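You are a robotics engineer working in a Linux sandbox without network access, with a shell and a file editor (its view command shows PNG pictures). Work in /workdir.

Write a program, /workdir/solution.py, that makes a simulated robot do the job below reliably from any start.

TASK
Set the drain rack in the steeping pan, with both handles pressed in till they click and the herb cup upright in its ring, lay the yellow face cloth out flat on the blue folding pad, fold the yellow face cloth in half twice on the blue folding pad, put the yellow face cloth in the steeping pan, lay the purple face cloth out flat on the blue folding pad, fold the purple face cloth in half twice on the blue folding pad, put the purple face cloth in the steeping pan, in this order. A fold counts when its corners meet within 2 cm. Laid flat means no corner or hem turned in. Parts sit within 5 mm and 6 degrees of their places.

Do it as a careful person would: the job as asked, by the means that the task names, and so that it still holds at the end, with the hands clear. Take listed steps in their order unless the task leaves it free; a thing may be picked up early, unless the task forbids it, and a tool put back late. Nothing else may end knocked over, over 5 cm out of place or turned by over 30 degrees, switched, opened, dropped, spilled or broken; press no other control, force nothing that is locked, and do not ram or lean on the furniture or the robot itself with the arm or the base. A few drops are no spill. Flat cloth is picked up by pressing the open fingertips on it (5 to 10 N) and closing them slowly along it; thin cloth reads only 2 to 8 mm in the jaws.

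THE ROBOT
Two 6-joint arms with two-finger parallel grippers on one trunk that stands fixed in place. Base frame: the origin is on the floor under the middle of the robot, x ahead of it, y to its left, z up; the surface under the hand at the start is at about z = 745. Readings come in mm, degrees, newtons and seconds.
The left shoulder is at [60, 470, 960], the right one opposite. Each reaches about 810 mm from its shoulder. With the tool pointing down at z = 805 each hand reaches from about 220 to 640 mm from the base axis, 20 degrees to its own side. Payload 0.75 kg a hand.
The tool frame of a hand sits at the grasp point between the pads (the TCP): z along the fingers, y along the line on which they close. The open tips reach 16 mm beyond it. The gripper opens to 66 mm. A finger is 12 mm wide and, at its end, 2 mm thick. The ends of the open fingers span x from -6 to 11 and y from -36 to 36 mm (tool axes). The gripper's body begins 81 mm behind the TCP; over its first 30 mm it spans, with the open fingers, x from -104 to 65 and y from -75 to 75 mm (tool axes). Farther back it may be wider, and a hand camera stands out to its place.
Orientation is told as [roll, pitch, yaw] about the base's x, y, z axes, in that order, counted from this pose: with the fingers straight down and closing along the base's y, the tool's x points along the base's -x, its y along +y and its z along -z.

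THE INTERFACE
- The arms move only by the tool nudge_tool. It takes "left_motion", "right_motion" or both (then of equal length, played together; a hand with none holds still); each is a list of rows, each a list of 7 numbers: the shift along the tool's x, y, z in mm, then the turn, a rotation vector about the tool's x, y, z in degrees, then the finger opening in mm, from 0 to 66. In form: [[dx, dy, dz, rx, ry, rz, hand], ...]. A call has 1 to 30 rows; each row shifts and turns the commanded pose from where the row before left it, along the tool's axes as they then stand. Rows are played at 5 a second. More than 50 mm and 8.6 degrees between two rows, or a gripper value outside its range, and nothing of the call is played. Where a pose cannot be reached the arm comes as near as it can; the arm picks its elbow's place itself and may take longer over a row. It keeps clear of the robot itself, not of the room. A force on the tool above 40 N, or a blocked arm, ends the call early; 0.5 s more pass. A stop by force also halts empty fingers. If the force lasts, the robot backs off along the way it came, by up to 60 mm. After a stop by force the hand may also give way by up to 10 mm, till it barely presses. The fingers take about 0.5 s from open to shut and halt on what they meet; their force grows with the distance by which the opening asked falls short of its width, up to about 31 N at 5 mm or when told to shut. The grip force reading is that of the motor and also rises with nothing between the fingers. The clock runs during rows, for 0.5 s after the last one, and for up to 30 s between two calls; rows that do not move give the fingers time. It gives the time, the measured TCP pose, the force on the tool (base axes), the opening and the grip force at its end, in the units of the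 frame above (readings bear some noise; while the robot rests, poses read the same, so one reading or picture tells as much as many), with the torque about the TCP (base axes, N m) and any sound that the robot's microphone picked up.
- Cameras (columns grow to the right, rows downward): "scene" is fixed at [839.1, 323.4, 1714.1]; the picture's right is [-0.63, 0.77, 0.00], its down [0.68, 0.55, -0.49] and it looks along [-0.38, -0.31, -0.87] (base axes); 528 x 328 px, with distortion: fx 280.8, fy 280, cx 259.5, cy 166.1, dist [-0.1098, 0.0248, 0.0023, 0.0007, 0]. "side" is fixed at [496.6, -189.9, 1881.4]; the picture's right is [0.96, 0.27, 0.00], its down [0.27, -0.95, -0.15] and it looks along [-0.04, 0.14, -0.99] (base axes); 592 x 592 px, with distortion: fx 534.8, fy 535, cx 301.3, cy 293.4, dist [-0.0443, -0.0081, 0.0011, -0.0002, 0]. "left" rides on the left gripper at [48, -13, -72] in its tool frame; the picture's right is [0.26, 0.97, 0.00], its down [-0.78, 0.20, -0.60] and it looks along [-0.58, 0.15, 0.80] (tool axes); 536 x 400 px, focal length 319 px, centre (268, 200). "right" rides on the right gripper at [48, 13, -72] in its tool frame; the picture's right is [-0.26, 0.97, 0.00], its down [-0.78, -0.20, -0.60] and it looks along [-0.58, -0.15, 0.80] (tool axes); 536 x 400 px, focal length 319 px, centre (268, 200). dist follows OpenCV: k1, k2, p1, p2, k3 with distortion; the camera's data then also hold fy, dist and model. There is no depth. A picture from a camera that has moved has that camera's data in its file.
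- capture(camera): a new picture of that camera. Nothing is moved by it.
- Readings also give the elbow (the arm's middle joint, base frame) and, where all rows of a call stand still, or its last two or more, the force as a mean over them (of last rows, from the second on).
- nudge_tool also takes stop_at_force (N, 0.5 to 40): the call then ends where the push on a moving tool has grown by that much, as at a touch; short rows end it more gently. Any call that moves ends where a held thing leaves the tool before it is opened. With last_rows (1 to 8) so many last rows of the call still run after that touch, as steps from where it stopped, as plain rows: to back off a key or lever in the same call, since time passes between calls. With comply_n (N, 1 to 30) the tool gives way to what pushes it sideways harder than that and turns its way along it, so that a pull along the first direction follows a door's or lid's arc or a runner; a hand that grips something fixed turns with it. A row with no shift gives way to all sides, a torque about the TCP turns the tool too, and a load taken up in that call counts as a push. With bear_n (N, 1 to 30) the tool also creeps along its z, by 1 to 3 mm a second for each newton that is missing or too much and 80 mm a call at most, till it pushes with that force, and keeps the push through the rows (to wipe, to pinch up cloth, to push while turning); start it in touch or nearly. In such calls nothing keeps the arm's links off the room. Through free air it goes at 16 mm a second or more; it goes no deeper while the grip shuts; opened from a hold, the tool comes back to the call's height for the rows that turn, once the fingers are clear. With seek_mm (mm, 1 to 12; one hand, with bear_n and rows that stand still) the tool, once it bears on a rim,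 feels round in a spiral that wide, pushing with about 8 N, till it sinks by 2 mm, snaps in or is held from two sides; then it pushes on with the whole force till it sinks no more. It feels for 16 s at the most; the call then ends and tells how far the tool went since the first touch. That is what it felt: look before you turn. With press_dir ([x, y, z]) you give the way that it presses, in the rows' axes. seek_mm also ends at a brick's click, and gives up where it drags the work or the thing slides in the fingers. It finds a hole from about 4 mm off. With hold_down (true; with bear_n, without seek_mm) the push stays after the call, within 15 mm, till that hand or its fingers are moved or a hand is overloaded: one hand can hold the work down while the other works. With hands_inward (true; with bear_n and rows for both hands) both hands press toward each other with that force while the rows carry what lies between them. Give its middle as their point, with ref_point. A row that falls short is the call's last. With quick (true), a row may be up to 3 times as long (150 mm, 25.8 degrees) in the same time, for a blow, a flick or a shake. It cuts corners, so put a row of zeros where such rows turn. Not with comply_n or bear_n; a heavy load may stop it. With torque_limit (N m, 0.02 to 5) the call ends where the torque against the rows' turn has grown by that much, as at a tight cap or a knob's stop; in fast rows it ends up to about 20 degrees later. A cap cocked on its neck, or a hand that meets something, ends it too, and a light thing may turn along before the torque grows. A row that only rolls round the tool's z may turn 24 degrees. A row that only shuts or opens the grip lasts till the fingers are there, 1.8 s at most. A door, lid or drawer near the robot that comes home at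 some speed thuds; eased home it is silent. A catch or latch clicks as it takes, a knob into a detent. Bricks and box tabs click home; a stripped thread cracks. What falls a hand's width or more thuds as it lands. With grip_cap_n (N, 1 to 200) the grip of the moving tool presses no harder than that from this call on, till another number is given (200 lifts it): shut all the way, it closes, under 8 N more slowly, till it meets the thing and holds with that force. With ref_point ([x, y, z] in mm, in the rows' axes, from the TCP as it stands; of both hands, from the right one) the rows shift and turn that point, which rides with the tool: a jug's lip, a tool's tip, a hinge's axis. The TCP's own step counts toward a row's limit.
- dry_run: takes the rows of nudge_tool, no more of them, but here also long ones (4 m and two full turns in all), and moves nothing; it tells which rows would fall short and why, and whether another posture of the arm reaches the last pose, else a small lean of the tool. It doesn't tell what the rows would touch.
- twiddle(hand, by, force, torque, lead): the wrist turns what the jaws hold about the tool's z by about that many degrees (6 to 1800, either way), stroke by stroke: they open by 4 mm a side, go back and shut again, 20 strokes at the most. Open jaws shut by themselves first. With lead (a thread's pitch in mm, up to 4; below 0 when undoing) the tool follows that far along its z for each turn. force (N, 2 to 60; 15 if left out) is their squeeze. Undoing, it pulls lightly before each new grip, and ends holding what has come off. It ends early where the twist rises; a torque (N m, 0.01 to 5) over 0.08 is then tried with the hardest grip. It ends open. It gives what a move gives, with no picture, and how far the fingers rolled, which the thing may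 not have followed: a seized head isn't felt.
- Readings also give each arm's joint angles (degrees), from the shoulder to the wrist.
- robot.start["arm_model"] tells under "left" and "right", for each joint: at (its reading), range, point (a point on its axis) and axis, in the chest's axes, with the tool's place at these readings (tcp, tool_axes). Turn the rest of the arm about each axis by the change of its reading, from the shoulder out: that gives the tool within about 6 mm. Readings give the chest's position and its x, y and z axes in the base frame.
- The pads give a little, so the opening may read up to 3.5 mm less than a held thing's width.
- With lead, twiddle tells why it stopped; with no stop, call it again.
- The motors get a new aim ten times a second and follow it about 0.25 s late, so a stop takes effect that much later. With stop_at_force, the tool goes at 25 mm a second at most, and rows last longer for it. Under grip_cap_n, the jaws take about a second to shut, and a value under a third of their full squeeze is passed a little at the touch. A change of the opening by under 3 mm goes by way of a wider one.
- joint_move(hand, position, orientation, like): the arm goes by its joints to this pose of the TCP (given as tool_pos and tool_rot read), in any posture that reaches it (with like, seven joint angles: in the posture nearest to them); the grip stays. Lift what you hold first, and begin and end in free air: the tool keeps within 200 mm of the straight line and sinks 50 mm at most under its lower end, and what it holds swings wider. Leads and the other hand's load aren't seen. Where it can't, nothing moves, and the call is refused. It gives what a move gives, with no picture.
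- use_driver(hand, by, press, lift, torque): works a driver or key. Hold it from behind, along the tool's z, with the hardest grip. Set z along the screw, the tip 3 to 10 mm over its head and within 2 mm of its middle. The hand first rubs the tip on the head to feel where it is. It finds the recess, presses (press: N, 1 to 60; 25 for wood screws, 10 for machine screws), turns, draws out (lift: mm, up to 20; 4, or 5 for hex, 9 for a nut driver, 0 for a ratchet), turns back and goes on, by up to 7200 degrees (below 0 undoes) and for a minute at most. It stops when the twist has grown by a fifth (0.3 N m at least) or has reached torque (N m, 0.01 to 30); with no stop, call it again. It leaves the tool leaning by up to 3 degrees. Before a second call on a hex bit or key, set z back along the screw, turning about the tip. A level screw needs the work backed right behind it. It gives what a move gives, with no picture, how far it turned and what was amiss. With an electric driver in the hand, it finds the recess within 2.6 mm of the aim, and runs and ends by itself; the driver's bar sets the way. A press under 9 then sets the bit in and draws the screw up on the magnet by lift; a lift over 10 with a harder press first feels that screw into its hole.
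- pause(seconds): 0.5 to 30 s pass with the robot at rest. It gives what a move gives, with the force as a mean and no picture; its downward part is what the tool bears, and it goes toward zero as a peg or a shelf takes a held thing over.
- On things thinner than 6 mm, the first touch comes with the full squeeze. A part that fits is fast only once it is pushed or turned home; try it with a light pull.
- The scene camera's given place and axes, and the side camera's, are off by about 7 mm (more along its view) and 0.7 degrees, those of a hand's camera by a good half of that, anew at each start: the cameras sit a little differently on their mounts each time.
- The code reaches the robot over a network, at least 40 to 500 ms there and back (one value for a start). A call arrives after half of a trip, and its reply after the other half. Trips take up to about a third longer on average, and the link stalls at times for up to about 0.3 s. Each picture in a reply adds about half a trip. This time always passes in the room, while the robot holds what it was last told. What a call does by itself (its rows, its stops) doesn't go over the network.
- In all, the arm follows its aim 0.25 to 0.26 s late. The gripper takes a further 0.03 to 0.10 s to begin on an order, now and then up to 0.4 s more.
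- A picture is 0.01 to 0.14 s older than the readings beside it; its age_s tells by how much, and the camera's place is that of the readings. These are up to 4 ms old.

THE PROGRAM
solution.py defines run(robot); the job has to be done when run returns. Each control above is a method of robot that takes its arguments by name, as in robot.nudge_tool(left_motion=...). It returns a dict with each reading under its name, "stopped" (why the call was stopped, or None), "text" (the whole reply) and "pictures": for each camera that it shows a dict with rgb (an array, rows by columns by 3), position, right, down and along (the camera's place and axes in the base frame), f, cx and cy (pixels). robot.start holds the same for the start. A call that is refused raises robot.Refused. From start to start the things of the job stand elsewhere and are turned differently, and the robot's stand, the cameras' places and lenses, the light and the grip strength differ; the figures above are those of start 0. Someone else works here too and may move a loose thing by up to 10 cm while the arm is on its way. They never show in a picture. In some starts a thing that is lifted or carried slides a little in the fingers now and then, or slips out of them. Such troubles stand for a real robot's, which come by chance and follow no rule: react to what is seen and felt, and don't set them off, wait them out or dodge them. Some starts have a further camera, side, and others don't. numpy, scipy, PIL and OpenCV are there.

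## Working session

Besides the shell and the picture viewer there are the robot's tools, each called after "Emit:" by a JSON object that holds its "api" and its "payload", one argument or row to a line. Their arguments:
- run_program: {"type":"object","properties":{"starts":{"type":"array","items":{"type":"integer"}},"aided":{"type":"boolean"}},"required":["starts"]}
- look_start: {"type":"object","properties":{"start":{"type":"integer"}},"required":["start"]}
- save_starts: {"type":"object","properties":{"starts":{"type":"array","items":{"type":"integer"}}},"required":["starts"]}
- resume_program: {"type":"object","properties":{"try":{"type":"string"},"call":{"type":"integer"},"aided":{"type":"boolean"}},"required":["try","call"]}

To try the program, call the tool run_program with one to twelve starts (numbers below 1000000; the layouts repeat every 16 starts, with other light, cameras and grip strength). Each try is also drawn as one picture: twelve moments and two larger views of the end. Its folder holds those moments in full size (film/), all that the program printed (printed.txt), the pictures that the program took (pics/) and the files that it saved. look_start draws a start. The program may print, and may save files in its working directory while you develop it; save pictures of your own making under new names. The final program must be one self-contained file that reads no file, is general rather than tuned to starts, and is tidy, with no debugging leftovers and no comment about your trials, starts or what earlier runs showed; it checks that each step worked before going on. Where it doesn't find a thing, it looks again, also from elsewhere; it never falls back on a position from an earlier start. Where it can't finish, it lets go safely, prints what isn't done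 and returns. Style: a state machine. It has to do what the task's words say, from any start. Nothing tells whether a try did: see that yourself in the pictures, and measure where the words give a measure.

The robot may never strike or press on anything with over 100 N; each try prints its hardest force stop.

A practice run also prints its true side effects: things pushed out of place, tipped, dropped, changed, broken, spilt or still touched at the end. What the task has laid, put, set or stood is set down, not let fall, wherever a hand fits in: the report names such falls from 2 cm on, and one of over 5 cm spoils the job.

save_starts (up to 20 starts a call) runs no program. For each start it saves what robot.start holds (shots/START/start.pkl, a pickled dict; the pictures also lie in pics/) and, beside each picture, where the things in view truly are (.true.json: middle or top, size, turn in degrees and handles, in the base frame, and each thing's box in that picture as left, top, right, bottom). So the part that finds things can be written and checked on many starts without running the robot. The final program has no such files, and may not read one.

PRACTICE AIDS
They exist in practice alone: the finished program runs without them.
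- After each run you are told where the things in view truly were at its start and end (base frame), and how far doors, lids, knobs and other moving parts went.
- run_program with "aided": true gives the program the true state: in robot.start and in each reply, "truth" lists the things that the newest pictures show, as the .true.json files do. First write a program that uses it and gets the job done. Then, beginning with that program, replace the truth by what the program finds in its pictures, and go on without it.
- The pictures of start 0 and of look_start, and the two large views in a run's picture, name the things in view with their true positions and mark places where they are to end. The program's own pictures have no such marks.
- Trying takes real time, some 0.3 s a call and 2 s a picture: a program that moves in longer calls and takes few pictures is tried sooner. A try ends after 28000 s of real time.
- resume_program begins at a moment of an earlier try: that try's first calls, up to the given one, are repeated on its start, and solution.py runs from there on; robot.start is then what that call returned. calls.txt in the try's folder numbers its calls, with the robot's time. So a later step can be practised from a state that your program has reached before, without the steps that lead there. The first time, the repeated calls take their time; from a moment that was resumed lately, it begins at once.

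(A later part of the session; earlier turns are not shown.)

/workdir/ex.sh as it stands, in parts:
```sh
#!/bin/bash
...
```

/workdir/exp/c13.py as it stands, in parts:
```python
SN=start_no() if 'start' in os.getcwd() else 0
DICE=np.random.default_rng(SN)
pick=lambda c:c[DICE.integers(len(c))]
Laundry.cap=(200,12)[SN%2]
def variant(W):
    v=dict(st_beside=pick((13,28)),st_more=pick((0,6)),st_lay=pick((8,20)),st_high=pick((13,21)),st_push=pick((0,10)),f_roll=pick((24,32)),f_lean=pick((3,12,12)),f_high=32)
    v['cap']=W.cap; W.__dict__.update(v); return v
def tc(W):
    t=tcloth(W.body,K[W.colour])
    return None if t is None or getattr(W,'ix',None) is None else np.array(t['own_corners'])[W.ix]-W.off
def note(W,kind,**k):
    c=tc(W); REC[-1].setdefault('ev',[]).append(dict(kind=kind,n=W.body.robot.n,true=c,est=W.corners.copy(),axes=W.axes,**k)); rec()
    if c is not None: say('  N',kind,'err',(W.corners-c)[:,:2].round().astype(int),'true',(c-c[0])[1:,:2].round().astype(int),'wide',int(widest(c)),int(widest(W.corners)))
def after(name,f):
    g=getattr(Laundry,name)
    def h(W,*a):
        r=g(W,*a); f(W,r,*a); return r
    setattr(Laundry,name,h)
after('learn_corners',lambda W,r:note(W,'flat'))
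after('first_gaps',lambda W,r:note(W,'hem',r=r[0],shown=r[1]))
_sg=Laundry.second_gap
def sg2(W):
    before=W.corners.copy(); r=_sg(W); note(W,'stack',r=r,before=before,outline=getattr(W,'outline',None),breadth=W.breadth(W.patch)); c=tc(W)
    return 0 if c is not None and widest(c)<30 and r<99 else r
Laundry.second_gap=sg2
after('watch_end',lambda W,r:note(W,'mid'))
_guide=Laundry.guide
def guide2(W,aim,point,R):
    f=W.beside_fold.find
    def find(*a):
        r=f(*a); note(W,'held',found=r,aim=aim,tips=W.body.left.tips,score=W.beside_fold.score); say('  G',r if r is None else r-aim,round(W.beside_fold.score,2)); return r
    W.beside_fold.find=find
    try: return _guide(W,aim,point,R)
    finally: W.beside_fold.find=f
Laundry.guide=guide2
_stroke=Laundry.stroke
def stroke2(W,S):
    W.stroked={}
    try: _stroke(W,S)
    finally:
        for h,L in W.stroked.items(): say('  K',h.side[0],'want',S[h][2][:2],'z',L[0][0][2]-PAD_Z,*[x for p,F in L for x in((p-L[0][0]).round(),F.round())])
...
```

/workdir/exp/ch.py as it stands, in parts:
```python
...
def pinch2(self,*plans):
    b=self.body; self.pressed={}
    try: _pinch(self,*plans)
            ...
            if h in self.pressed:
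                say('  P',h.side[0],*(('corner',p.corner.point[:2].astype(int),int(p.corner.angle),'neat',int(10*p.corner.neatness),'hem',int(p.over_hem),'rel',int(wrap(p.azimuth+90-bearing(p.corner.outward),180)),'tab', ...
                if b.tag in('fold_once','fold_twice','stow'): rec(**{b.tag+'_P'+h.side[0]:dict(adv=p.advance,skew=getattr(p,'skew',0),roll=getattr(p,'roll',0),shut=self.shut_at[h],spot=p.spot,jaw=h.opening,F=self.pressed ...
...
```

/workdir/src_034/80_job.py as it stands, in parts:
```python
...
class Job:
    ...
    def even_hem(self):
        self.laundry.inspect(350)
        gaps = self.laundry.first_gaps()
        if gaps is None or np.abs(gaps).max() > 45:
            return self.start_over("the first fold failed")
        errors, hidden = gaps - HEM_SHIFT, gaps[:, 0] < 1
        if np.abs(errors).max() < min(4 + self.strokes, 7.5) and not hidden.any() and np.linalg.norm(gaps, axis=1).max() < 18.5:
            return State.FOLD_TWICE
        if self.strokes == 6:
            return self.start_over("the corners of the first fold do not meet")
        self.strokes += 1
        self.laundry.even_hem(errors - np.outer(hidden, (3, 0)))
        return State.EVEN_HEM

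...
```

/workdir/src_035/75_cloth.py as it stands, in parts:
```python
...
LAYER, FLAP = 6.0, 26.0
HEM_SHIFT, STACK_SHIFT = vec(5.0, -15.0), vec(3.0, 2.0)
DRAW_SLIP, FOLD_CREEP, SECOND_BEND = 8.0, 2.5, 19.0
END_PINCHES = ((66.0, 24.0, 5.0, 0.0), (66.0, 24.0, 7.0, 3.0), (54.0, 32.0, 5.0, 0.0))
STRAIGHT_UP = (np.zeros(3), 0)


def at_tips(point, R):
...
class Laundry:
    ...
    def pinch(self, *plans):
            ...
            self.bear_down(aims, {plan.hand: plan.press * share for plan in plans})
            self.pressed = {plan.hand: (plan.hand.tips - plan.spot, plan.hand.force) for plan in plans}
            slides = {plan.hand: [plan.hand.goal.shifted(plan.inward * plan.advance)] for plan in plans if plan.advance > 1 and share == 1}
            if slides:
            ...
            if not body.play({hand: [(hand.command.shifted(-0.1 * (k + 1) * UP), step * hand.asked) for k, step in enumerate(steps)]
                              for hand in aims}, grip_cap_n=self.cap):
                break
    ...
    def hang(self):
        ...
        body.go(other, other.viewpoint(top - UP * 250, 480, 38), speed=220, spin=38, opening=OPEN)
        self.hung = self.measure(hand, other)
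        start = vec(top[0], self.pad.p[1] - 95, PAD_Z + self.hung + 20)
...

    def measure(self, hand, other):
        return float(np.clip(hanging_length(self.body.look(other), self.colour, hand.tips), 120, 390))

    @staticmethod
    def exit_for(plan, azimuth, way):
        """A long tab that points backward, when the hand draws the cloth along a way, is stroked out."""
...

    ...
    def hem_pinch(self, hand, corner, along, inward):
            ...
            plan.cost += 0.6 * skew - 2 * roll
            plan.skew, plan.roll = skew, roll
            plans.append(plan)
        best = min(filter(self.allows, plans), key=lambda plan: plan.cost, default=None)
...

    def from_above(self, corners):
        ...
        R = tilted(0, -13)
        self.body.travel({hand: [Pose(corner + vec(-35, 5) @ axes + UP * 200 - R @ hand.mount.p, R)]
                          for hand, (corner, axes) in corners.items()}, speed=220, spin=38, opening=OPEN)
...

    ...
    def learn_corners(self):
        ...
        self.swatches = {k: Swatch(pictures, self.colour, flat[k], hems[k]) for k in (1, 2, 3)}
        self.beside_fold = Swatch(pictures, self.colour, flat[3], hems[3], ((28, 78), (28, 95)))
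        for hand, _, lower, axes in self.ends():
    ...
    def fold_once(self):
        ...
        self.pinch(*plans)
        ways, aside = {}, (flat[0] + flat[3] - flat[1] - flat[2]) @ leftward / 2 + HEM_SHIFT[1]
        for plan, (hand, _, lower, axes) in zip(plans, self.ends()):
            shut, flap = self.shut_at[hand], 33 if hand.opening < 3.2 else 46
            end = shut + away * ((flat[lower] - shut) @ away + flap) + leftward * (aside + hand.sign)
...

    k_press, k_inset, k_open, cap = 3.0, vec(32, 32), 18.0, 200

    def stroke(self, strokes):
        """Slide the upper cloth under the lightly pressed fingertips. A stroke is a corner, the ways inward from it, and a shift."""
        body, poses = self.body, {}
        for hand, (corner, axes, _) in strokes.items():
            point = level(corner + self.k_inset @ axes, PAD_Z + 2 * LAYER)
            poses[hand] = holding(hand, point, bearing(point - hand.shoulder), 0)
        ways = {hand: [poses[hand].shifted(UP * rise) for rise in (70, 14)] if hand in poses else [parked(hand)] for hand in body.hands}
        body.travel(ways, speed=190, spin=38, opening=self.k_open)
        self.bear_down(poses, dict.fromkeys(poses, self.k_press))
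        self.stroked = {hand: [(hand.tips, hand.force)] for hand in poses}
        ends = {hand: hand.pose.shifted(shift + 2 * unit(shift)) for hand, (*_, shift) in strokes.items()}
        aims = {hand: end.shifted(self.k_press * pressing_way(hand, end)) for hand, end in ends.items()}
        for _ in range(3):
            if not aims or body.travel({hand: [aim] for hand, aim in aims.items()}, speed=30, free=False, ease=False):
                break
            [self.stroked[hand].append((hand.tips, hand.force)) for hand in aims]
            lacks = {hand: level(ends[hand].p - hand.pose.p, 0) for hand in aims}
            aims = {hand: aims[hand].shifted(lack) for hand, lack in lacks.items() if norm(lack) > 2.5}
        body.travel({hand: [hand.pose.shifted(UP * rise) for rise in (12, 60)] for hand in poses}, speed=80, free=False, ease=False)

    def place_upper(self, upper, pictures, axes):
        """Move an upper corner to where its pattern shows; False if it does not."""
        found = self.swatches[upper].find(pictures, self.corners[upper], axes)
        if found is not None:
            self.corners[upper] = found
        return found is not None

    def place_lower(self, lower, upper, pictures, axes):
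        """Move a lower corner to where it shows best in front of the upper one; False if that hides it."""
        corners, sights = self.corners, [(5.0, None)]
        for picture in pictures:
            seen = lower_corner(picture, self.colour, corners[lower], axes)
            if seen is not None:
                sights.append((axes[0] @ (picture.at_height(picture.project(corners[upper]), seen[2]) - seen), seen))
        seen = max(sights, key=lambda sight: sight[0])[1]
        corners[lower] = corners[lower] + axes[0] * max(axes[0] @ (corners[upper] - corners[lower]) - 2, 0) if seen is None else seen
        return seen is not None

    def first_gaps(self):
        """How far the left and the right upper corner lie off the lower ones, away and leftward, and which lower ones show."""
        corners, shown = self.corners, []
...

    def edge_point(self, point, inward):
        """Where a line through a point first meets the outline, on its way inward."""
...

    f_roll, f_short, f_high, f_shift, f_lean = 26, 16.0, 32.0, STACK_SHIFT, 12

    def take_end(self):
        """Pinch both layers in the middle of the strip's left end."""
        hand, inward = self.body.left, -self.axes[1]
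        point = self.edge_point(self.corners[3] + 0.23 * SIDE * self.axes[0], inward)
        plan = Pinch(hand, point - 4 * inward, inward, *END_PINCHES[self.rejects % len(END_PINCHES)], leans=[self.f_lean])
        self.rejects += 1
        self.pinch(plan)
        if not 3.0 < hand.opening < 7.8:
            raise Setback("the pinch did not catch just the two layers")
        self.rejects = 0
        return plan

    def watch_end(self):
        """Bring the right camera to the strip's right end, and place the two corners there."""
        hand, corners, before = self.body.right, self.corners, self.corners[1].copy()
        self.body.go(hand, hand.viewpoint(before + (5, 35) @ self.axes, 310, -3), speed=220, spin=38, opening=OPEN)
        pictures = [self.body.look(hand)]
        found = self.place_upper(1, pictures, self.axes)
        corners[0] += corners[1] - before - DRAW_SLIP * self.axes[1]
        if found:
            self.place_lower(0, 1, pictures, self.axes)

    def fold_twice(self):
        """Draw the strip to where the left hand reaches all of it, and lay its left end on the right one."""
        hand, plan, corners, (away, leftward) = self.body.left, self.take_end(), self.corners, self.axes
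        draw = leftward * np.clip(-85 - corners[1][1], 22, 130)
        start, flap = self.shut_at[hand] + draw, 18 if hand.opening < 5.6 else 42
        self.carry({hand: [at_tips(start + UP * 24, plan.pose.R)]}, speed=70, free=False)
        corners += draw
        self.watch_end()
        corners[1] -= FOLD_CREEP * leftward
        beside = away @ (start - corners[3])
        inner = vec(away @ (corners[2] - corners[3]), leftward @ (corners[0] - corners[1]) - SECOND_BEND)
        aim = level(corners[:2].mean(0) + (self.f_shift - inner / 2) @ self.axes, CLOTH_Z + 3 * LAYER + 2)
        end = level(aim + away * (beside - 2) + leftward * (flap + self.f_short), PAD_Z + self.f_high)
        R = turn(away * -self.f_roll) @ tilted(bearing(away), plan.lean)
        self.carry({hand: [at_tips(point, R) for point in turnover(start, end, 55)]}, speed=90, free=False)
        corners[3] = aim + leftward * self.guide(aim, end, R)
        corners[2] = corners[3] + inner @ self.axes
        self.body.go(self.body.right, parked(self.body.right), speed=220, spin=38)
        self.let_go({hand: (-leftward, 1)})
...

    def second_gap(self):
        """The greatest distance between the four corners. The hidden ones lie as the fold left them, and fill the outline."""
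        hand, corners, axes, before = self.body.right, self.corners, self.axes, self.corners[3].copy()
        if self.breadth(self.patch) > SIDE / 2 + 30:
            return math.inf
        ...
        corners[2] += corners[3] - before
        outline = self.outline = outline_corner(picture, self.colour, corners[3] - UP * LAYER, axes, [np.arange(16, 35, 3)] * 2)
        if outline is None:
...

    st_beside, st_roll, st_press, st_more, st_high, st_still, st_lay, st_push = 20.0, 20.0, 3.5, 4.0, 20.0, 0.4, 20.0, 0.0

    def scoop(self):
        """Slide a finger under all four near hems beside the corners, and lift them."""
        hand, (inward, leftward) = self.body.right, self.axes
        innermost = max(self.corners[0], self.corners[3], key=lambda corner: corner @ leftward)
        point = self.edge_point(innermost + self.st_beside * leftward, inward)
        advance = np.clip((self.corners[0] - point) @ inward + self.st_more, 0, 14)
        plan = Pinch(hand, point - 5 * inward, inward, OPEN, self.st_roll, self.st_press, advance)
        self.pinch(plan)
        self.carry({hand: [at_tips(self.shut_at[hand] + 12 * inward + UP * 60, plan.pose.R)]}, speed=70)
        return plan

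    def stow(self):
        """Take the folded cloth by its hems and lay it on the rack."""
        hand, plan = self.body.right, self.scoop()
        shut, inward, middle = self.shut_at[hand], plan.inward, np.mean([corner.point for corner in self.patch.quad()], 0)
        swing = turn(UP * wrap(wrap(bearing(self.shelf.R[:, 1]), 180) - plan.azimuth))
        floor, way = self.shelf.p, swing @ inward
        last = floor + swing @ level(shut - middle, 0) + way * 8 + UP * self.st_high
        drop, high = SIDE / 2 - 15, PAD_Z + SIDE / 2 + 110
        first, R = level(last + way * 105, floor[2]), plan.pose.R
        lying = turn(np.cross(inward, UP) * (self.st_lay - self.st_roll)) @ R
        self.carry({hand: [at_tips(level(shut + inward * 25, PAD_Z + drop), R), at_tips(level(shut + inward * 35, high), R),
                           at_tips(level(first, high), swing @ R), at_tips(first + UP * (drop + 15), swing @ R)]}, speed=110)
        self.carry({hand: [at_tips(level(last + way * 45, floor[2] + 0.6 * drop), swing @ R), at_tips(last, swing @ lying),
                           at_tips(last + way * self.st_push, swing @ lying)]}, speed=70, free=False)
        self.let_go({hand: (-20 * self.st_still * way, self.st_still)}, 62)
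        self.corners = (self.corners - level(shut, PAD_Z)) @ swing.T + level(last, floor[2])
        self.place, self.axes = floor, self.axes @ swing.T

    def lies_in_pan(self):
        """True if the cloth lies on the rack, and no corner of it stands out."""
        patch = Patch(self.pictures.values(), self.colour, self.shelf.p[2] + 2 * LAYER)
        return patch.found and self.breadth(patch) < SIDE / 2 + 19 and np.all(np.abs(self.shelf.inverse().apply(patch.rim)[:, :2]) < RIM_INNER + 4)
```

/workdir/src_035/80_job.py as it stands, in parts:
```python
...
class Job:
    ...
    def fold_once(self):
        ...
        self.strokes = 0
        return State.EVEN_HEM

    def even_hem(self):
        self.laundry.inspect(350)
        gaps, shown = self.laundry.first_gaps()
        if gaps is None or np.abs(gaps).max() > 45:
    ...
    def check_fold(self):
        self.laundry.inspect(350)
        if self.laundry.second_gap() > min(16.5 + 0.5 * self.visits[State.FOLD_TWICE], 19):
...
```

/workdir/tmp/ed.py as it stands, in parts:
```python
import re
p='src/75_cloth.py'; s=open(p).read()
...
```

```bash
cd /workdir; python3 - <<'EOF'
p='src/75_cloth.py'; s=open(p).read()
def R(a,b,n=1):
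    global s
    assert s.count(a)>=1,a
    s=s.replace(a,b) if n==0 else s.replace(a,b,n)
def between(a,b,new):
    global s
    i=s.index(a); j=s.index(b,i); s=s[:i]+new+s[j:]
between('HEM_SHIFT, STACK_SHIFT','END_PINCHES','''# Corners are numbered near right, far right, far left, near left; gaps and shifts are told as (away, leftward).
# The inner layer of the second fold comes out too long by SECOND_BEND, so it is set off by half of that beforehand.
HEM_GAPS, END_GAP, STACK_SHIFT = np.array([[4.0, -12.0], [4.0, -9.0]]), vec(4.0, -9.0), vec(5.0, -0.5)
SECOND_BEND, DRAW_SLIP, FOLD_CREEP, SLACK = 21.0, 7.0, 1.0, 14.0
CURLS = {1: vec(3.0, 2.5), 2: vec(3.0, 0.0), 3: vec(1.0, 1.5)}
''')
R("            plan.skew, plan.roll = skew, roll\n","")
R("vec(-35, 5) @ axes","vec(-35, 18) @ axes")
R("((28, 78), (28, 95))","((30, 78), (30, 95))")
R("leftward / 2 + HEM_SHIFT[1]","leftward / 2 + HEM_GAPS[:, 1].mean()")
R("33 if hand.opening < 3.2 else 46","(24 if hand.opening < 3.2 else 34) + 3 * hand.sign")
between("    k_press, k_inset","    def edge_point",'''    def stroke(self, strokes):
        """Slide the upper layer under lightly pressed fingertips. A stroke names the upper and the lower corner, the ways inward, and a shift."""
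        body, poses, press = self.body, {}, 3.0
        for hand, (upper, lower, axes, _) in strokes.items():
            overhang = np.maximum(axes @ (self.corners[lower] - self.corners[upper]), 0)
            point = level(self.corners[upper] + (overhang + 30) @ axes, PAD_Z + 2 * LAYER)
            poses[hand] = holding(hand, point, bearing(point - hand.shoulder), 0)
        body.travel({hand: [pose.shifted(UP * rise) for rise in (70, 14)] for hand, pose in poses.items()}, speed=190, spin=38, opening=18)
        self.bear_down(poses, dict.fromkeys(poses, press))
        ends = {hand: hand.pose.shifted(shift + 2 * unit(shift)) for hand, (*_, shift) in strokes.items()}
        aims = {hand: end.shifted(press * pressing_way(hand, end)) for hand, end in ends.items()}
        for _ in range(3):
            if not aims or body.travel({hand: [aim] for hand, aim in aims.items()}, speed=30, free=False, ease=False):
                break
            lacks = {hand: level(ends[hand].p - hand.pose.p, 0) for hand in aims}
            aims = {hand: aims[hand].shifted(lack) for hand, lack in lacks.items() if norm(lack) > 2.5}
        body.travel({hand: [hand.pose.shifted(UP * rise) for rise in (12, 60)] for hand in poses}, speed=80, free=False, ease=False)

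    def place_upper(self, upper, pictures, axes):
        """Move an upper corner to where its pattern shows, less the curl that a pinch leaves; False if it does not show."""
        found = self.swatches[upper].find(pictures, self.corners[upper], axes)
        if found is not None:
            self.corners[upper] = found + CURLS[upper] @ axes
        return found is not None

    def place_lower(self, lower, upper, pictures, axes):
        """Move a lower corner to where it shows best in front of the upper one, or else to under that one."""
        corners, sights = self.corners, [(6.0, None)]
        for picture in pictures:
            seen = lower_corner(picture, self.colour, corners[lower], axes)
            if seen is not None:
                sights.append((axes[0] @ (picture.at_height(picture.project(corners[upper]), seen[2]) - seen), seen))
        seen = max(sights, key=lambda sight: sight[0])[1]
        corners[lower] = corners[lower] + axes[0] * max(axes[0] @ (corners[upper] - corners[lower]) - 2, 0) if seen is None else seen

    def first_gaps(self):
        """How far the left and the right upper corner lie off the lower ones; None if one of them does not show."""
        corners = self.corners
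        for (_, upper, lower, axes), gap in zip(self.ends(), HEM_GAPS):
            corners[upper] = level(corners[lower] + gap @ self.axes, CLOTH_Z + 12)
            self.place_upper(upper, self.pictures.values(), axes)
        above = self.from_above({hand: (corners[upper], axes) for hand, upper, _, axes in self.ends()})
        for hand, upper, lower, axes in self.ends():
            pictures = [above[hand], self.pictures.get(hand, above[hand])]
            if not (self.place_upper(upper, pictures[:1], axes) or self.place_upper(upper, pictures[1:], axes)):
                return None
            self.place_lower(lower, upper, pictures, axes)
        return np.array([self.axes @ (corners[upper] - corners[lower]) for _, upper, lower, _ in self.ends()])

    def even_hem(self, errors):
        """Stroke the upper corners of the first fold back by their errors."""
        self.stroke({hand: (*end, -error @ self.axes) for (hand, *end), error in zip(self.ends(), errors)})

''')
between("    f_roll, f_short","    def second_gap",'''    def take_end(self):
        """Pinch both layers in the middle of the strip's left end."""
        hand, inward = self.body.left, -self.axes[1]
        point = self.edge_point(self.corners[3] + 0.23 * SIDE * self.axes[0], inward)
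        plan = Pinch(hand, point - 4 * inward, inward, *END_PINCHES[self.rejects % len(END_PINCHES)], leans=[3])
        self.rejects += 1
        self.pinch(plan)
        if not 3.0 < hand.opening < 7.8:
            raise Setback("the pinch did not catch just the two layers")
        self.rejects = 0
        return plan

    def watch_end(self):
        """Bring the right camera to the strip's right end, and place the two corners there; tells how the upper one is off, if it shows."""
        hand, corners, before = self.body.right, self.corners, self.corners[1].copy()
        self.body.go(hand, hand.viewpoint(before + (5, 35) @ self.axes, 310, -3), speed=220, spin=38, opening=OPEN)
        pictures = [self.body.look(hand)]
        if not self.place_upper(1, pictures, self.axes):
            return np.zeros(2)
        corners[0] += corners[1] - before
        self.place_lower(0, 1, pictures, self.axes)
        return self.axes @ (corners[1] - corners[0]) - END_GAP

    def even_end(self):
        """Drawing the strip pulls its upper layer along; stroke that back while the left hand gives slack."""
        for _ in range(2):
            error = self.watch_end()
            if np.all(np.abs(error) < (4, 3)):
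                return
            self.stroke({self.body.right: (1, 0, self.axes, -error @ self.axes)})
            self.corners[1] -= 0.8 * error @ self.axes
        self.watch_end()

    def fold_twice(self):
        """Draw the strip to where the left hand reaches all of it, and lay its left end on the right one."""
        hand, plan, corners, (away, leftward) = self.body.left, self.take_end(), self.corners, self.axes
        draw = leftward * np.clip(-80 - corners[1][1], 22, 135)
        drawn, flap = self.shut_at[hand] + draw, 18 if hand.opening < 5.6 else 42
        start = drawn - SLACK * leftward
        for point, rise in ((drawn, 24), (start, 20)):
            self.carry({hand: [at_tips(point + UP * rise, plan.pose.R)]}, speed=70, free=False)
        corners += draw
        corners[0] -= DRAW_SLIP * leftward
        self.even_end()
        corners[1] -= FOLD_CREEP * leftward
        inner = vec(away @ (corners[2] - corners[3]), leftward @ (corners[0] - corners[1]) - SECOND_BEND)
        aim = level(corners[:2].mean(0) + (STACK_SHIFT - inner / 2) @ self.axes, CLOTH_Z + 3 * LAYER + 2)
        short = 16.0
        end = level(aim + away * (away @ (start - corners[3]) - 2) + leftward * (flap + short), PAD_Z + 32)
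        R = turn(away * -F_ROLL) @ tilted(bearing(away), plan.lean)
        self.carry({hand: [at_tips(point, R) for point in turnover(start, end, 55)]}, speed=90, free=False)
        corners[3] = aim + leftward * self.guide(aim, short, end, R)
        corners[2] = corners[3] + inner @ self.axes
        self.body.go(self.body.right, parked(self.body.right), speed=220, spin=38)
        self.let_go({hand: (-leftward, 1)})
        self.place = corners[1] + (away + leftward) * SIDE / 4

    def guide(self, aim, short, point, R):
        """Draw the held end on until the pattern beside the fold says that its corner will fall on the aim; tells what it lacks."""
        hand, leftward = self.body.left, self.axes[1]
        for look in range(5):
            seen = self.beside_fold.find([self.body.look(self.body.right)], level(aim + short * leftward, PAD_Z + 24), self.axes)
            short = short if seen is None else leftward @ (seen - aim)
            if -5 < short < 2 or look == 4:
                break
            step, before = np.clip(0.9 * short, -15, 25), hand.tips
            point = point + leftward * (leftward @ (before - point) - step)
            self.carry({hand: [at_tips(point, R)]}, speed=40, free=False)
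            short -= leftward @ (before - hand.tips)
        return short

''')
R("outline = self.outline = outline_corner","outline = outline_corner")
between("    st_beside, st_roll","    def lies_in_pan",'''    def scoop(self):
        """Slide a finger under all four near hems beside the corners, and lift them."""
        hand, (inward, leftward) = self.body.right, self.axes
        innermost = max(self.corners[0], self.corners[3], key=lambda corner: corner @ leftward)
        point = self.edge_point(innermost + ST_BESIDE * leftward, inward)
        advance = np.clip((self.corners[0] - point) @ inward + 3, 0, 14)
        plan = Pinch(hand, point - 5 * inward, inward, OPEN, 20.0, 3.5, advance)
        self.pinch(plan)
        self.carry({hand: [at_tips(self.shut_at[hand] + 12 * inward + UP * 60, plan.pose.R)]}, speed=70)
        return plan

    def stow(self):
        """Take the folded cloth by its hems and lay it on the rack."""
        hand, plan = self.body.right, self.scoop()
        shut, inward, middle = self.shut_at[hand], plan.inward, np.mean([corner.point for corner in self.patch.quad()], 0)
        swing = turn(UP * wrap(wrap(bearing(self.shelf.R[:, 1]), 180) - plan.azimuth))
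        floor, way = self.shelf.p, swing @ inward
        last = floor + swing @ level(shut - middle, 0) + way * 8 + UP * ST_HIGH
        drop, high = SIDE / 2 - 15, PAD_Z + SIDE / 2 + 110
        first, R = level(last + way * ST_FIRST, floor[2]), plan.pose.R
        self.carry({hand: [at_tips(level(shut + inward * 25, PAD_Z + drop), R), at_tips(level(shut + inward * 35, high), R),
                           at_tips(level(first, high), swing @ R), at_tips(first + UP * (drop + 15), swing @ R)]}, speed=110)
        self.carry({hand: [at_tips(point, swing @ R) for point in (level(last + way * 45, floor[2] + 0.6 * drop), last)]}, speed=70, free=False)
        self.let_go({hand: (-8 * way, 0.4)}, 62)
        self.corners = (self.corners - level(shut, PAD_Z)) @ swing.T + level(last, floor[2])
        self.place, self.axes = floor, self.axes @ swing.T

''')
R("SIDE / 2 + 19","SIDE / 2 + 30")
R("            self.pressed = {plan.hand: (plan.hand.tips - plan.spot, plan.hand.force) for plan in plans}\n","")
R("grip_cap_n=self.cap","grip_cap_n=CAP")
R("self.hung = self.measure(hand, other)","self.hung = float(np.clip(hanging_length(body.look(other), self.colour, hand.tips), 120, 390))")
between("    def measure(","    @staticmethod\n    def exit_for","")
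R("STRAIGHT_UP = (np.zeros(3), 0)\n","STRAIGHT_UP = (np.zeros(3), 0)\nCAP, F_ROLL, ST_BESIDE, ST_HIGH, ST_FIRST = 200, 26, 26, 22, 105\n")
open(p,'w').write(s)
p='src/80_job.py'; s=open(p).read()
between("        gaps, shown =","        return State.EVEN_HEM\n\n    def fold_twice",'''        gaps = self.laundry.first_gaps()
        if gaps is None or np.abs(gaps).max() > 45:
            return self.start_over("the first fold failed")
        errors = gaps - HEM_GAPS
        if np.all(np.abs(errors) < np.minimum(vec(4, 5) + self.strokes, 8)) and np.linalg.norm(gaps, axis=1).max() < 17.5:
            return State.FOLD_TWICE
        if self.strokes == 6:
            return self.start_over("the corners of the first fold do not meet")
        self.strokes += 1
        self.laundry.even_hem(errors)
''')
R("min(16.5 + 0.5 * self.visits[State.FOLD_TWICE], 19)","min(16.7 + 0.3 * self.visits[State.FOLD_TWICE], 19)")
open(p,'w').write(s)
EOF
sed -n 1,200p src/25_body.py
```

```text
# ---------------------------------------------------------------- moving

OPEN = 66.0
FINGER_TIP = vec(7.7, 33.4, 17.0)
TIP_MIDDLE = vec(3.5, 0.0, 16.5)
FRICTION = vec(0.18, 1.15, 0.62, 0.2, 0.33, 0.28)
LONGEST = 582.0


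class Hand:
    """One arm: what it reads, what it was told, and where it truly is."""

    def __init__(self, side, start):
        self.side = side
        self.sign = 1 if side == "left" else -1
        self.shoulder = vec(*start["arm_model"][side]["point"][1]) + start["chest position"]
        self.errors = np.zeros(len(ERROR_SPREAD))
        self.friction = FRICTION.copy()
        self.droop = vec(0, -0.25, -0.1, 0, 0.05, 0)
        self.way, self.posture = np.zeros(6), list(start[side + "_joint angles"])
        self.take(start)
        self.command = self.reading
        self.mount = self.reading.inverse() @ Picture(start["pictures"][side]).pose
        self.asked = min(self.opening, OPEN)
        self.goal = self.pose

    def take(self, reply):
        angles = Rotation.from_euler("xyz", reply[self.side + "_tool_rot"], degrees=True)
        self.reading = Pose(reply[self.side + "_tool_pos"], angles.as_matrix() @ FINGERS_DOWN)
        self.opening = float(reply[self.side + "_opening"])
        self.force = vec(*reply.get(self.side + "_mean force", reply[self.side + "_ft_force"]))

    @property
    def pose(self):
        return true_tool(self.shoulder, self.reading, self.errors)

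    def reading_for(self, pose):
        reading = pose
        for _ in range(4):
            found = true_tool(self.shoulder, reading, self.errors)
            reading = Pose(reading.p + pose.p - found.p, pose.R @ found.R.T @ reading.R)
        return reading

    def stretch(self, pose):
        """How far the wrist would be from the shoulder."""
        return norm(pose.p - HAND_LENGTH * pose.R[:, 2] - self.shoulder)

    def margin(self, pose):
        """How far a pose lies inside what the arm does with ease, in mm or degrees; below zero it lies outside."""
        points, axes = arm_frames(self.shoulder, pose)
        bend = angle_about(axes[4], axes[3], axes[5])
        return min(LONGEST - self.stretch(pose), norm((points[3] - self.shoulder)[:2]) - 150, bend - 20, 118 - bend,
                   120 - abs(angle_about(axes[3], axes[1], axes[4])), 160 - abs(angle_about(axes[5], axes[4], pose.R[:, 1])))

    def balls(self, pose=None):
        """Rows of centre and radius that together enclose the arm."""
        pose = pose or self.pose
        shoulder, _, elbow, wrist = arm_frames(self.shoulder, pose)[0][:4]
        links = np.vstack([np.linspace(shoulder, elbow, 8), np.linspace(elbow, wrist, 8), np.linspace(wrist, pose.p, 7)[:4]])
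        half = self.opening / 2
        gripper = np.array([(2, side * (half + flare), z, radius) for side in (-1, 1)
                            for flare, z, radius in ((1, 11, 9), (7, 0, 12), (12, -15, 17), (17, -35, 24), (10, -65, 36))]
                           + [(48, 0, -72, 36), (-70, 0, -96, 42), (0, 45, -96, 42), (0, -45, -96, 42)])
        return np.vstack([np.column_stack([links, np.full(len(links), 52.0)]),
                          np.column_stack([pose.apply(gripper[:, :3]), gripper[:, 3]])])

    @property
    def tips(self):
        return self.pose.apply(TIP_MIDDLE)

    def within_reach(self, pose):
        """The pose, drawn level toward the shoulder as far as the arm is too short for it."""
        wrist = pose.p - HAND_LENGTH * pose.R[:, 2] - self.shoulder
        excess = norm(wrist[:2]) - math.sqrt(max((LONGEST + 3) ** 2 - wrist[2] ** 2, 0))
        return pose.shifted(-max(excess, 0) * unit(wrist * (1, 1, 0)))

    def between(self, a, b, count):
        """Poses from one to another; the tool swings about the upright the way that its wrist can go."""
        facings = [bearing(np.cross(pose.R[:, 1], UP)) for pose in (a, b)]
        outward = [bearing(pose.p - self.shoulder) for pose in (a, b)]
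        swing = wrap(facings[1] - outward[1]) - wrap(facings[0] - outward[0]) + wrap(outward[1] - outward[0])
        unswung = Pose(b.p, turn(-UP * swing) @ b.R)
        poses = [(a.toward(unswung, share), share) for share in np.linspace(0, 1, count + 1)[1:]]
        return [Pose(pose.p, turn(UP * swing * share) @ pose.R) for pose, share in poses]

    def row_to(self, command, opening):
        step = self.command.inverse() @ command
        shift, spin = step.p, rotvec(step.R)
        shift, spin = shift * min(1, 49.5 / max(norm(shift), 1)), spin * min(1, 8.5 / max(norm(spin), 1))
        self.command = self.command @ Pose(shift, turn(spin))
        self.asked = float(np.clip(opening, 0, OPEN))
        return [*map(float, shift), *map(float, spin), self.asked]

    def commands(self, poses, ease):
        """Commands that lead each joint by its friction, and at last let it rest where it is wanted."""
        result, before = [], self.reading
        for pose in poses:
            wanted = self.reading_for(pose)
            steps = joint_steps(self.shoulder, before, wanted)
            if np.abs(steps).max() > 0.02 or not result:
                self.way = np.clip(steps / 0.08, -1, 1)
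            result.append(swung(self.shoulder, wanted, self.droop + self.friction * self.way))
            before = wanted
        self.goal = poses[-1]
        return result + ([result[-1], swung(self.shoulder, before, self.droop)] if ease else [])

    def learn(self):
        """After a free move, correct each joint's lead by what it fell short."""
        short = np.clip(joint_steps(self.shoulder, self.reading, self.reading_for(self.goal)), -1, 1)
        self.droop = np.clip(self.droop + 0.4 * short, -2.5, 2.5)
        self.friction = np.clip(self.friction + 0.3 * short * self.way, 0.3 * FRICTION, 2 * FRICTION)

    def aim(self, point, lean, toward=0.0, twist=0.0):
        """Tool axes at a point: leant away from the shoulder, that lean swung by toward, the tool turned by twist."""
        outward = bearing(point - self.shoulder)
        return turn(heading(outward + toward + 90) * -lean) @ turn(UP * (outward + twist)) @ FINGERS_DOWN

    def viewpoint(self, point, distance, lean=0.0, toward=0.0, twist=0.0):
        """A pose from which the camera sees a point between the fingertips, leant more if the arm is too short."""
        sight = unit(TIP_MIDDLE - self.mount.p)
        while True:
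            R = self.aim(point, lean, toward, twist)
            pose = Pose(point - R @ (self.mount.p + sight * distance), R)
            if self.stretch(pose) < LONGEST - 10 or lean > 60:
                return pose
            lean, toward = lean + 2, toward * 0.95


class Body:
    """Both arms and the cameras."""

    def __init__(self, robot):
        self.robot = robot
        self.left, self.right = Hand("left", robot.start), Hand("right", robot.start)
        self.hands = (self.left, self.right)
        self.fixed = [name for name in ("scene", "side") if name in robot.start["pictures"]]
        self.heard, self.adrift = "", False

    def gap(self, poses):
        """The room left between the arms when they take these poses."""
        a, b = (hand.balls(poses.get(hand)) for hand in self.hands)
        return float((np.linalg.norm(a[:, None, :3] - b[:, :3], axis=2) - a[:, 3:] - b[:, 3]).min())

    def other(self, hand):
        return self.right if hand is self.left else self.left

    def play(self, steps, **options):
        """Take each hand named through steps of a command and an opening; tells why they were stopped, if they were."""
        while any(steps.values()):
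            told = {hand: [(hand.row_to(*step), hand.command) for step in part[:30]] for hand, part in steps.items()}
            reply = self.robot.nudge_tool(**{hand.side + "_motion": [row for row, _ in part] for hand, part in told.items()}, **options)
            self.heard += reply["text"]
            for hand in self.hands:
                hand.take(reply)
            short = dict(re.findall(r"(\w+) hand out of reach[^:]*: row (\d+)", reply["text"]))
            self.adrift |= bool(short or reply["stopped"])
            if reply["stopped"]:
                for hand in steps:
                    hand.command, hand.goal = hand.reading, hand.pose
                return reply["stopped"]
            played = max(map(int, short.values()), default=30)
            for hand in steps:
                row, hand.command = told[hand][:played][-1]
                hand.asked = row[-1]
                if hand.side in short:
                    hand.command = swung(hand.shoulder, hand.reading, hand.droop + 0.5 * hand.friction * hand.way)
            steps = {hand: part[played:] for hand, part in steps.items()}
        return None

    def travel(self, ways, speed=170.0, spin=30.0, opening=None, ease=True, free=True, **options):
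        """Lead each hand through its poses; the hands keep in step."""
        starts = {hand: hand.pose for hand in ways}
        tracks = {hand: [] for hand in ways}
        for leg in range(max(map(len, ways.values()))):
            ends = {hand: way[min(leg, len(way) - 1)] for hand, way in ways.items()}
            seconds = 0.2
            for hand in ways:
                first = hand.between(starts[hand], ends[hand], 4)[0]
                seconds = max(seconds, 4 * norm(first.p - starts[hand].p) / speed,
                              4 * norm(rotvec(first.R @ starts[hand].R.T)) / spin)
            for hand in ways:
                tracks[hand] += map(hand.within_reach, hand.between(starts[hand], ends[hand], math.ceil(5 * seconds)))
            starts = ends
        stopped = self.play({hand: [(command, hand.asked if opening is None else opening) for command in hand.commands(track, ease)]
                             for hand, track in tracks.items()}, **options)
        if ease and free and not stopped:
            for hand in ways:
                hand.learn()
        return stopped

    def go(self, hand, *poses, **options):
        return self.travel({hand: poses}, **options)

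    def settle(self, goals, within=1.0, tries=3):
        """Repeat the last bit of a free move until the hands are where they should be."""
        for _ in range(tries):
            off = {hand: [pose] for hand, pose in goals.items() if norm((hand.pose.p - pose.p) * (1, 1, 0.3)) > within}
            if not off:
```

```bash
cd /workdir; python3 - <<'EOF'
s=open('exp/ch.py').read()
s=s.replace("b=self.body; self.pressed={}","b=self.body; self.pressed={p.hand:(np.zeros(3),np.zeros(3)) for p in plans}; self.shut_at={p.hand:p.spot for p in plans}").replace("'off',self.pressed[h][0],'F',self.pressed[h][1].round(),","")
open('exp/ch.py','w').write(s)
open('exp/c14.py','w').write('''SN=start_no() if 'start' in os.getcwd() else 0
DICE=np.random.default_rng(SN)
pick=lambda c:c[DICE.integers(len(c))]
def variant(W):
    v=dict(ST_BESIDE=pick((23,33)),ST_HIGH=pick((22,29)),ST_FIRST=pick((105,130)),END_GAP=vec(4,pick((-8,-12))),SLACK=pick((10,18)))
    globals().update(v); v['cap']=200; return v
def tc(W):
    t=tcloth(W.body,K[W.colour])
    return None if t is None or getattr(W,'ix',None) is None else np.array(t['own_corners'])[W.ix]-W.off
def note(W,kind,**k):
    c=tc(W); REC[-1].setdefault('ev',[]).append(dict(kind=kind,n=W.body.robot.n,true=c,est=W.corners.copy(),axes=W.axes,**k)); rec()
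    if c is not None: say('  N',kind,'err',(W.corners-c)[:,:2].round().astype(int),'true',(c-c[0])[1:,:2].round().astype(int),'wide',int(widest(c)),int(widest(W.corners)))
def after(name,f):
    g=getattr(Laundry,name)
    def h(W,*a):
        r=g(W,*a); f(W,r,*a); return r
    setattr(Laundry,name,h)
after('learn_corners',lambda W,r:note(W,'flat'))
after('first_gaps',lambda W,r:note(W,'hem',r=r))
_sg=Laundry.second_gap
def sg2(W):
    before=W.corners.copy(); r=_sg(W); note(W,'stack',r=r,before=before,breadth=W.breadth(W.patch)); return r
Laundry.second_gap=sg2
after('watch_end',lambda W,r:note(W,'mid',r=r))
_guide=Laundry.guide
def guide2(W,aim,short,point,R):
    f=W.beside_fold.find
    def find(*a):
        r=f(*a); note(W,'held',found=r,aim=aim,tips=W.body.left.tips,score=W.beside_fold.score); say('  G',r if r is None else r-aim,round(W.beside_fold.score,2)); return r
    W.beside_fold.find=find
    try: return _guide(W,aim,short,point,R)
    finally: W.beside_fold.find=f
Laundry.guide=guide2
after('stroke',lambda W,r,S:(REC[-1].setdefault('ev',[]).append(dict(kind='stroke',**{h.side[0]:dict(want=S[h][3]) for h in S})),rec()))
def scooped(W,plan):
    h=W.body.right; W.body.look(h,'lifted'); note(W,'scoop',shut=W.shut_at[h],jaw=h.opening,adv=plan.advance,spot=plan.spot,inward=plan.inward,v=(ST_BESIDE,ST_HIGH,ST_FIRST),tips=h.tips)
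after('scoop',scooped)
def panned(W,r):
    note(W,'pan0',ok=r); say('  PAN',r)
    W.from_above({W.body.right:(W.corners[3],W.axes)}); note(W,'pan1')
after('lies_in_pan',panned)
LIMIT=3000
''')
EOF
./ex.sh exp/ch.py exp/c14.py; cat tmp/f2.py | head -60; cat exp/hook.py | cut -c1-200 | head -70
```

```text
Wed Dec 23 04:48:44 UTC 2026
from dev import *
for f in sorted(glob.glob('/workdir/src/[2-9]*.py')): exec(open(f).read())
from fake import *
import time,dv
Swatch.find=lambda s,P,g,ax:g
for pad,Laundry.f_lean,Laundry.f_roll in(((495,5),3,24),((445,55),12,32),((445,-95),12,24)):
    f,b,W=setup(pad); px,py=pad; my=py+np.clip(15-py,0,25); nx=np.clip(300,px-169,px-155); W.shelf=W.shelf.shifted(UP*10)
    def do(name,poly,fn,d=480):
        f.poly=poly; W.place=vec(*np.mean(poly,0),749); n=f.n
        try: f.stat={}; W.inspect(d); t1=f.t; k=f.n-n; r=fn()
        except Setback as e: print('SETBACK',e); r=None
        print(pad,name,k,len(W.patch.unseen),f'{f.t-t1:.0f}s',{k:(v[0],v[1]-n) for k,v in f.stat.items()},r if r is None else np.round(r).tolist())
    do('fold1',rect(nx+137,my,275,275,0),W.fold_once)
    do('gaps',rect(nx+69,my,137,275,0),lambda:W.first_gaps()[0],350)
    do('even',rect(nx+69,my,137,275,0),lambda:W.even_hem(vec(10,5,12,-4).reshape(2,2)),350)
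    do('fold2',rect(nx+69,my,137,275,0),W.fold_twice,350); y=W.corners[1][1]+70
    do('gap2',rect(nx+69,y,137,140,0),W.second_gap,350)
    c=W.corners.copy(),W.axes.copy()
    for W.st_beside,W.st_lay,W.st_push in((13,8,10),(28,20,0)):
        W.corners,W.axes=c; do('stow',rect(nx+69,y,137,140,0),W.stow,350)
    do('pan',rect(px+50,py-335,137,140,0),W.lies_in_pan,400)

import pickle, time, json, os, sys
_LOG=open('dev.log','w',buffering=1)
def say(*a):
    _LOG.write(' '.join(str(np.round(x,1).tolist() if isinstance(x,(np.ndarray,float,np.floating)) else x) for x in a)+'\n')
class Spy:
    def __init__(self,robot):
        self._r=robot; self.start=robot.start; self.Refused=robot.Refused; self.n=0; self.last=robot.start; self.t0=time.time()
    def __getattr__(self,name):
        def f(**kw):
            r=getattr(self._r,name)(**kw); self.n+=1
            if 'clock' in r: self.last=r
            self.truth=r.get('truth',getattr(self,'truth',None))
            extra=[l for l in r['text'].split('\n') if l!=r.get('stopped') and not l.startswith(('left_','right_','chest','clock','right joints','left joints','taken','stops so far'))]
            if extra or r.get('stopped'): say('   #',self.n,name,r.get('clock'),r.get('stopped'),extra)
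            return r
        return f
_look=Body.look; _np=[0]
def _look2(self,source,tag=''):
    p=_look(self,source); _np[0]+=1; p.n=self.robot.n
    os.makedirs('P',exist_ok=True)
    d=dict(rgb=cv2.imencode('.png',p.rgb)[1],p=p.pose.p,R=p.pose.R,K=p.K,dist=p.dist,cam=source if isinstance(source,str) else source.side,tag=tag or getattr(self,'tag',''),truth=self.robot.truth,ball
           hands={h.side:dict(p=h.pose.p,R=h.pose.R,rp=h.reading.p,rR=h.reading.R,opening=h.opening,errors=h.errors,mp=h.mount.p,mR=h.mount.R) for h in self.hands},clock=self.robot.last['clock'],real=
    pickle.dump(d,open('P/%04d.pkl'%self.robot.n,'wb'))
    return p
Body.look=_look2
def things(b,name): return [t for t in (b.robot.truth or b.robot.start['truth']) if t['name']==name]
def show(b,h,tag=''):
    say(f'[{b.robot.n}] t={b.robot.last["clock"]} real={time.time()-b.robot.t0:.0f}',tag,h.side,'pos',h.pose.p,'err',h.pose.p-h.goal.p,'F',h.force,'open',h.opening,'ff',b.robot.last[h.side+'_finger_fo
def full_calib(b):
    for h in b.hands: b.reset(h,parked(h))
    rack=Pose(rough_pad(b.look('scene')),np.eye(3)); S=[]
    for h in (b.right,b.left):
        s,rack=gather_sights(b,h,rack); S+=s; b.go(h,parked(h),speed=200,spin=36)
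    t=time.time(); ok=calibrate(b.hands,S); rack=S[-1][1].pose@S[-1][2]; say('calib',ok,len(S),time.time()-t,rack.p,rotvec(rack.R))
    rel=np.array([[ring_relief(p,p.pose@r),ring_relief(p,p.pose@r@HALF_TURN)] for _,p,r in S]); say((rel*100).round().T)
    for h in b.hands: say(h.errors)
    b.sights=S
    return rack if np.nanmedian(rel[:,0])>np.nanmedian(rel[:,1]) else rack@HALF_TURN
def cloth(b,k):
    return sorted(things(b,'face cloth'),key=lambda t:t['centre'][0])[k]
def tip_pose(point,R): return Pose(point-R@TIP_MIDDLE,R)
def brief(b,names=('drain rack','lifting handle','herb cup','steeping pan')):
    say('   T',' | '.join(f"{t['name'][:6]} {[int(x) for x in t['centre']]} y{t['yaw']:.0f} t{t['tilt']}" for t in (b.robot.truth or []) if t['name'] in names))
def traced(cls,*names):
    for n in names:
        def mk(f,n):
            def g(self,*a,**k):
                b=getattr(self,'body',self); old=getattr(b,'tag',''); b.tag=n; say(f'> {n} [{b.robot.n}] t={b.robot.last["clock"]} real={time.time()-b.robot.t0:.0f}')
                try: return f(self,*a,**k)
                except Setback as e: say('SETBACK',n,e); raise
                finally: b.tag=old
            return g
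        setattr(cls,n,mk(getattr(cls,n),n))
def logged(name,fmt=lambda r:r):
    f=globals()[name]
    def g(*a,**k):
        r=f(*a,**k); x=fmt(r); say('   ',name,*(x if isinstance(x,tuple) else (x,))); return r
    globals()[name]=g
def assemble(b,rack):
    A=Assembly(b,rack)
    for _,p,r in b.sights: A.see_rack(p)
    fresh=False; bad=0
    for k in range(10):
        try:
            if not fresh: A.survey(); fresh=True; say(*A.knobs,A.cup,A.pan.p)
            if not any(A.seated): A.fit_handle()
            elif not A.in_pan: A.set_rack(); say('rack',A.rack.p,rotvec(A.rack.R),'pan',A.pan.p,rotvec(A.pan.R))
            elif not all(A.seated): A.fit_handle()
            else: A.fit_cup(); break
```

```bash
cd /workdir; python3 - <<'EOF'
s=open('tmp/f2.py').read()
s=s.replace("for pad,Laundry.f_lean,Laundry.f_roll in(((495,5),3,24),((445,55),12,32),((445,-95),12,24)):","for pad in((495,5),(445,55),(445,-95)):").replace("W.first_gaps()[0]","W.first_gaps()").replace("for W.st_beside,W.st_lay,W.st_push in((13,8,10),(28,20,0)):","for ST_BESIDE,ST_FIRST in((23,105),(33,130)):")
s=s.replace("Swatch.find=lambda s,P,g,ax:g","Swatch.find=lambda s,P,g,ax:g+3*ax[0]")
open('tmp/f2.py','w').write(s)
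EOF
timeout 400 ./py tmp/f2.py | cut -c1-200
```

```text
(495, 5) fold1 1 0 27s {'gap': (67, 11), 'margin': (0, 11), 'clear': (-5, 8)} None
(495, 5) gaps 1 0 4s {'gap': (80, 1), 'margin': (22, 1), 'clear': (77, 2)} [[15.0, -12.0], [16.0, -4.0]]
(495, 5) even 1 0 9s {'gap': (7, 2), 'margin': (31, 6), 'clear': (13, 6)} None
(495, 5) fold2 1 0 43s {'gap': (41, 1), 'margin': (-3, 22), 'clear': (-3, 6)} None
(495, 5) gap2 1 0 3s {'gap': (79, 2), 'margin': (15, 1), 'clear': (99, 1)} 45.0
(495, 5) stow 1 0 31s {'gap': (79, 1), 'margin': (6, 6), 'clear': (1, 14)} None
(495, 5) stow 1 0 31s {'gap': (135, 1), 'margin': (6, 6), 'clear': (1, 14)} None
(495, 5) pan 3 0 0s {'gap': (485, 1), 'margin': (40, 1), 'clear': (70, 1)} 1.0
(445, 55) fold1 1 1 28s {'gap': (70, 11), 'margin': (-6, 11), 'clear': (-5, 8)} None
(445, 55) gaps 1 0 4s {'gap': (81, 1), 'margin': (20, 1), 'clear': (68, 2)} [[15.0, -12.0], [15.0, -4.0]]
(445, 55) even 1 0 9s {'gap': (3, 2), 'margin': (23, 6), 'clear': (13, 6)} None
(445, 55) fold2 1 0 55s {'gap': (35, 1), 'margin': (3, 7), 'clear': (-3, 6)} None
(445, 55) gap2 1 0 3s {'gap': (69, 2), 'margin': (38, 1), 'clear': (76, 2)} 27.0
(445, 55) stow 1 0 29s {'gap': (69, 1), 'margin': (5, 7), 'clear': (-2, 13)} None
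(445, 55) stow 1 0 29s {'gap': (118, 1), 'margin': (5, 7), 'clear': (-2, 13)} None
(445, 55) pan 3 0 0s {'gap': (412, 1), 'margin': (36, 3), 'clear': (69, 1)} 1.0
(445, -95) fold1 1 2 28s {'gap': (70, 11), 'margin': (-9, 12), 'clear': (-5, 8)} None
(445, -95) gaps 1 0 4s {'gap': (79, 1), 'margin': (20, 1), 'clear': (77, 2)} [[16.0, -13.0], [16.0, -5.0]]
(445, -95) even 1 0 9s {'gap': (3, 2), 'margin': (20, 6), 'clear': (13, 6)} None
(445, -95) fold2 1 0 45s {'gap': (29, 1), 'margin': (5, 18), 'clear': (-3, 6)} None
(445, -95) gap2 1 0 3s {'gap': (71, 2), 'margin': (33, 1), 'clear': (99, 1)} 45.0
(445, -95) stow 1 0 31s {'gap': (71, 1), 'margin': (5, 6), 'clear': (1, 14)} None
(445, -95) stow 1 0 31s {'gap': (118, 1), 'margin': (5, 6), 'clear': (1, 14)} None
(445, -95) pan 3 0 0s {'gap': (564, 1), 'margin': (29, 2), 'clear': (71, 1)} 1.0
```

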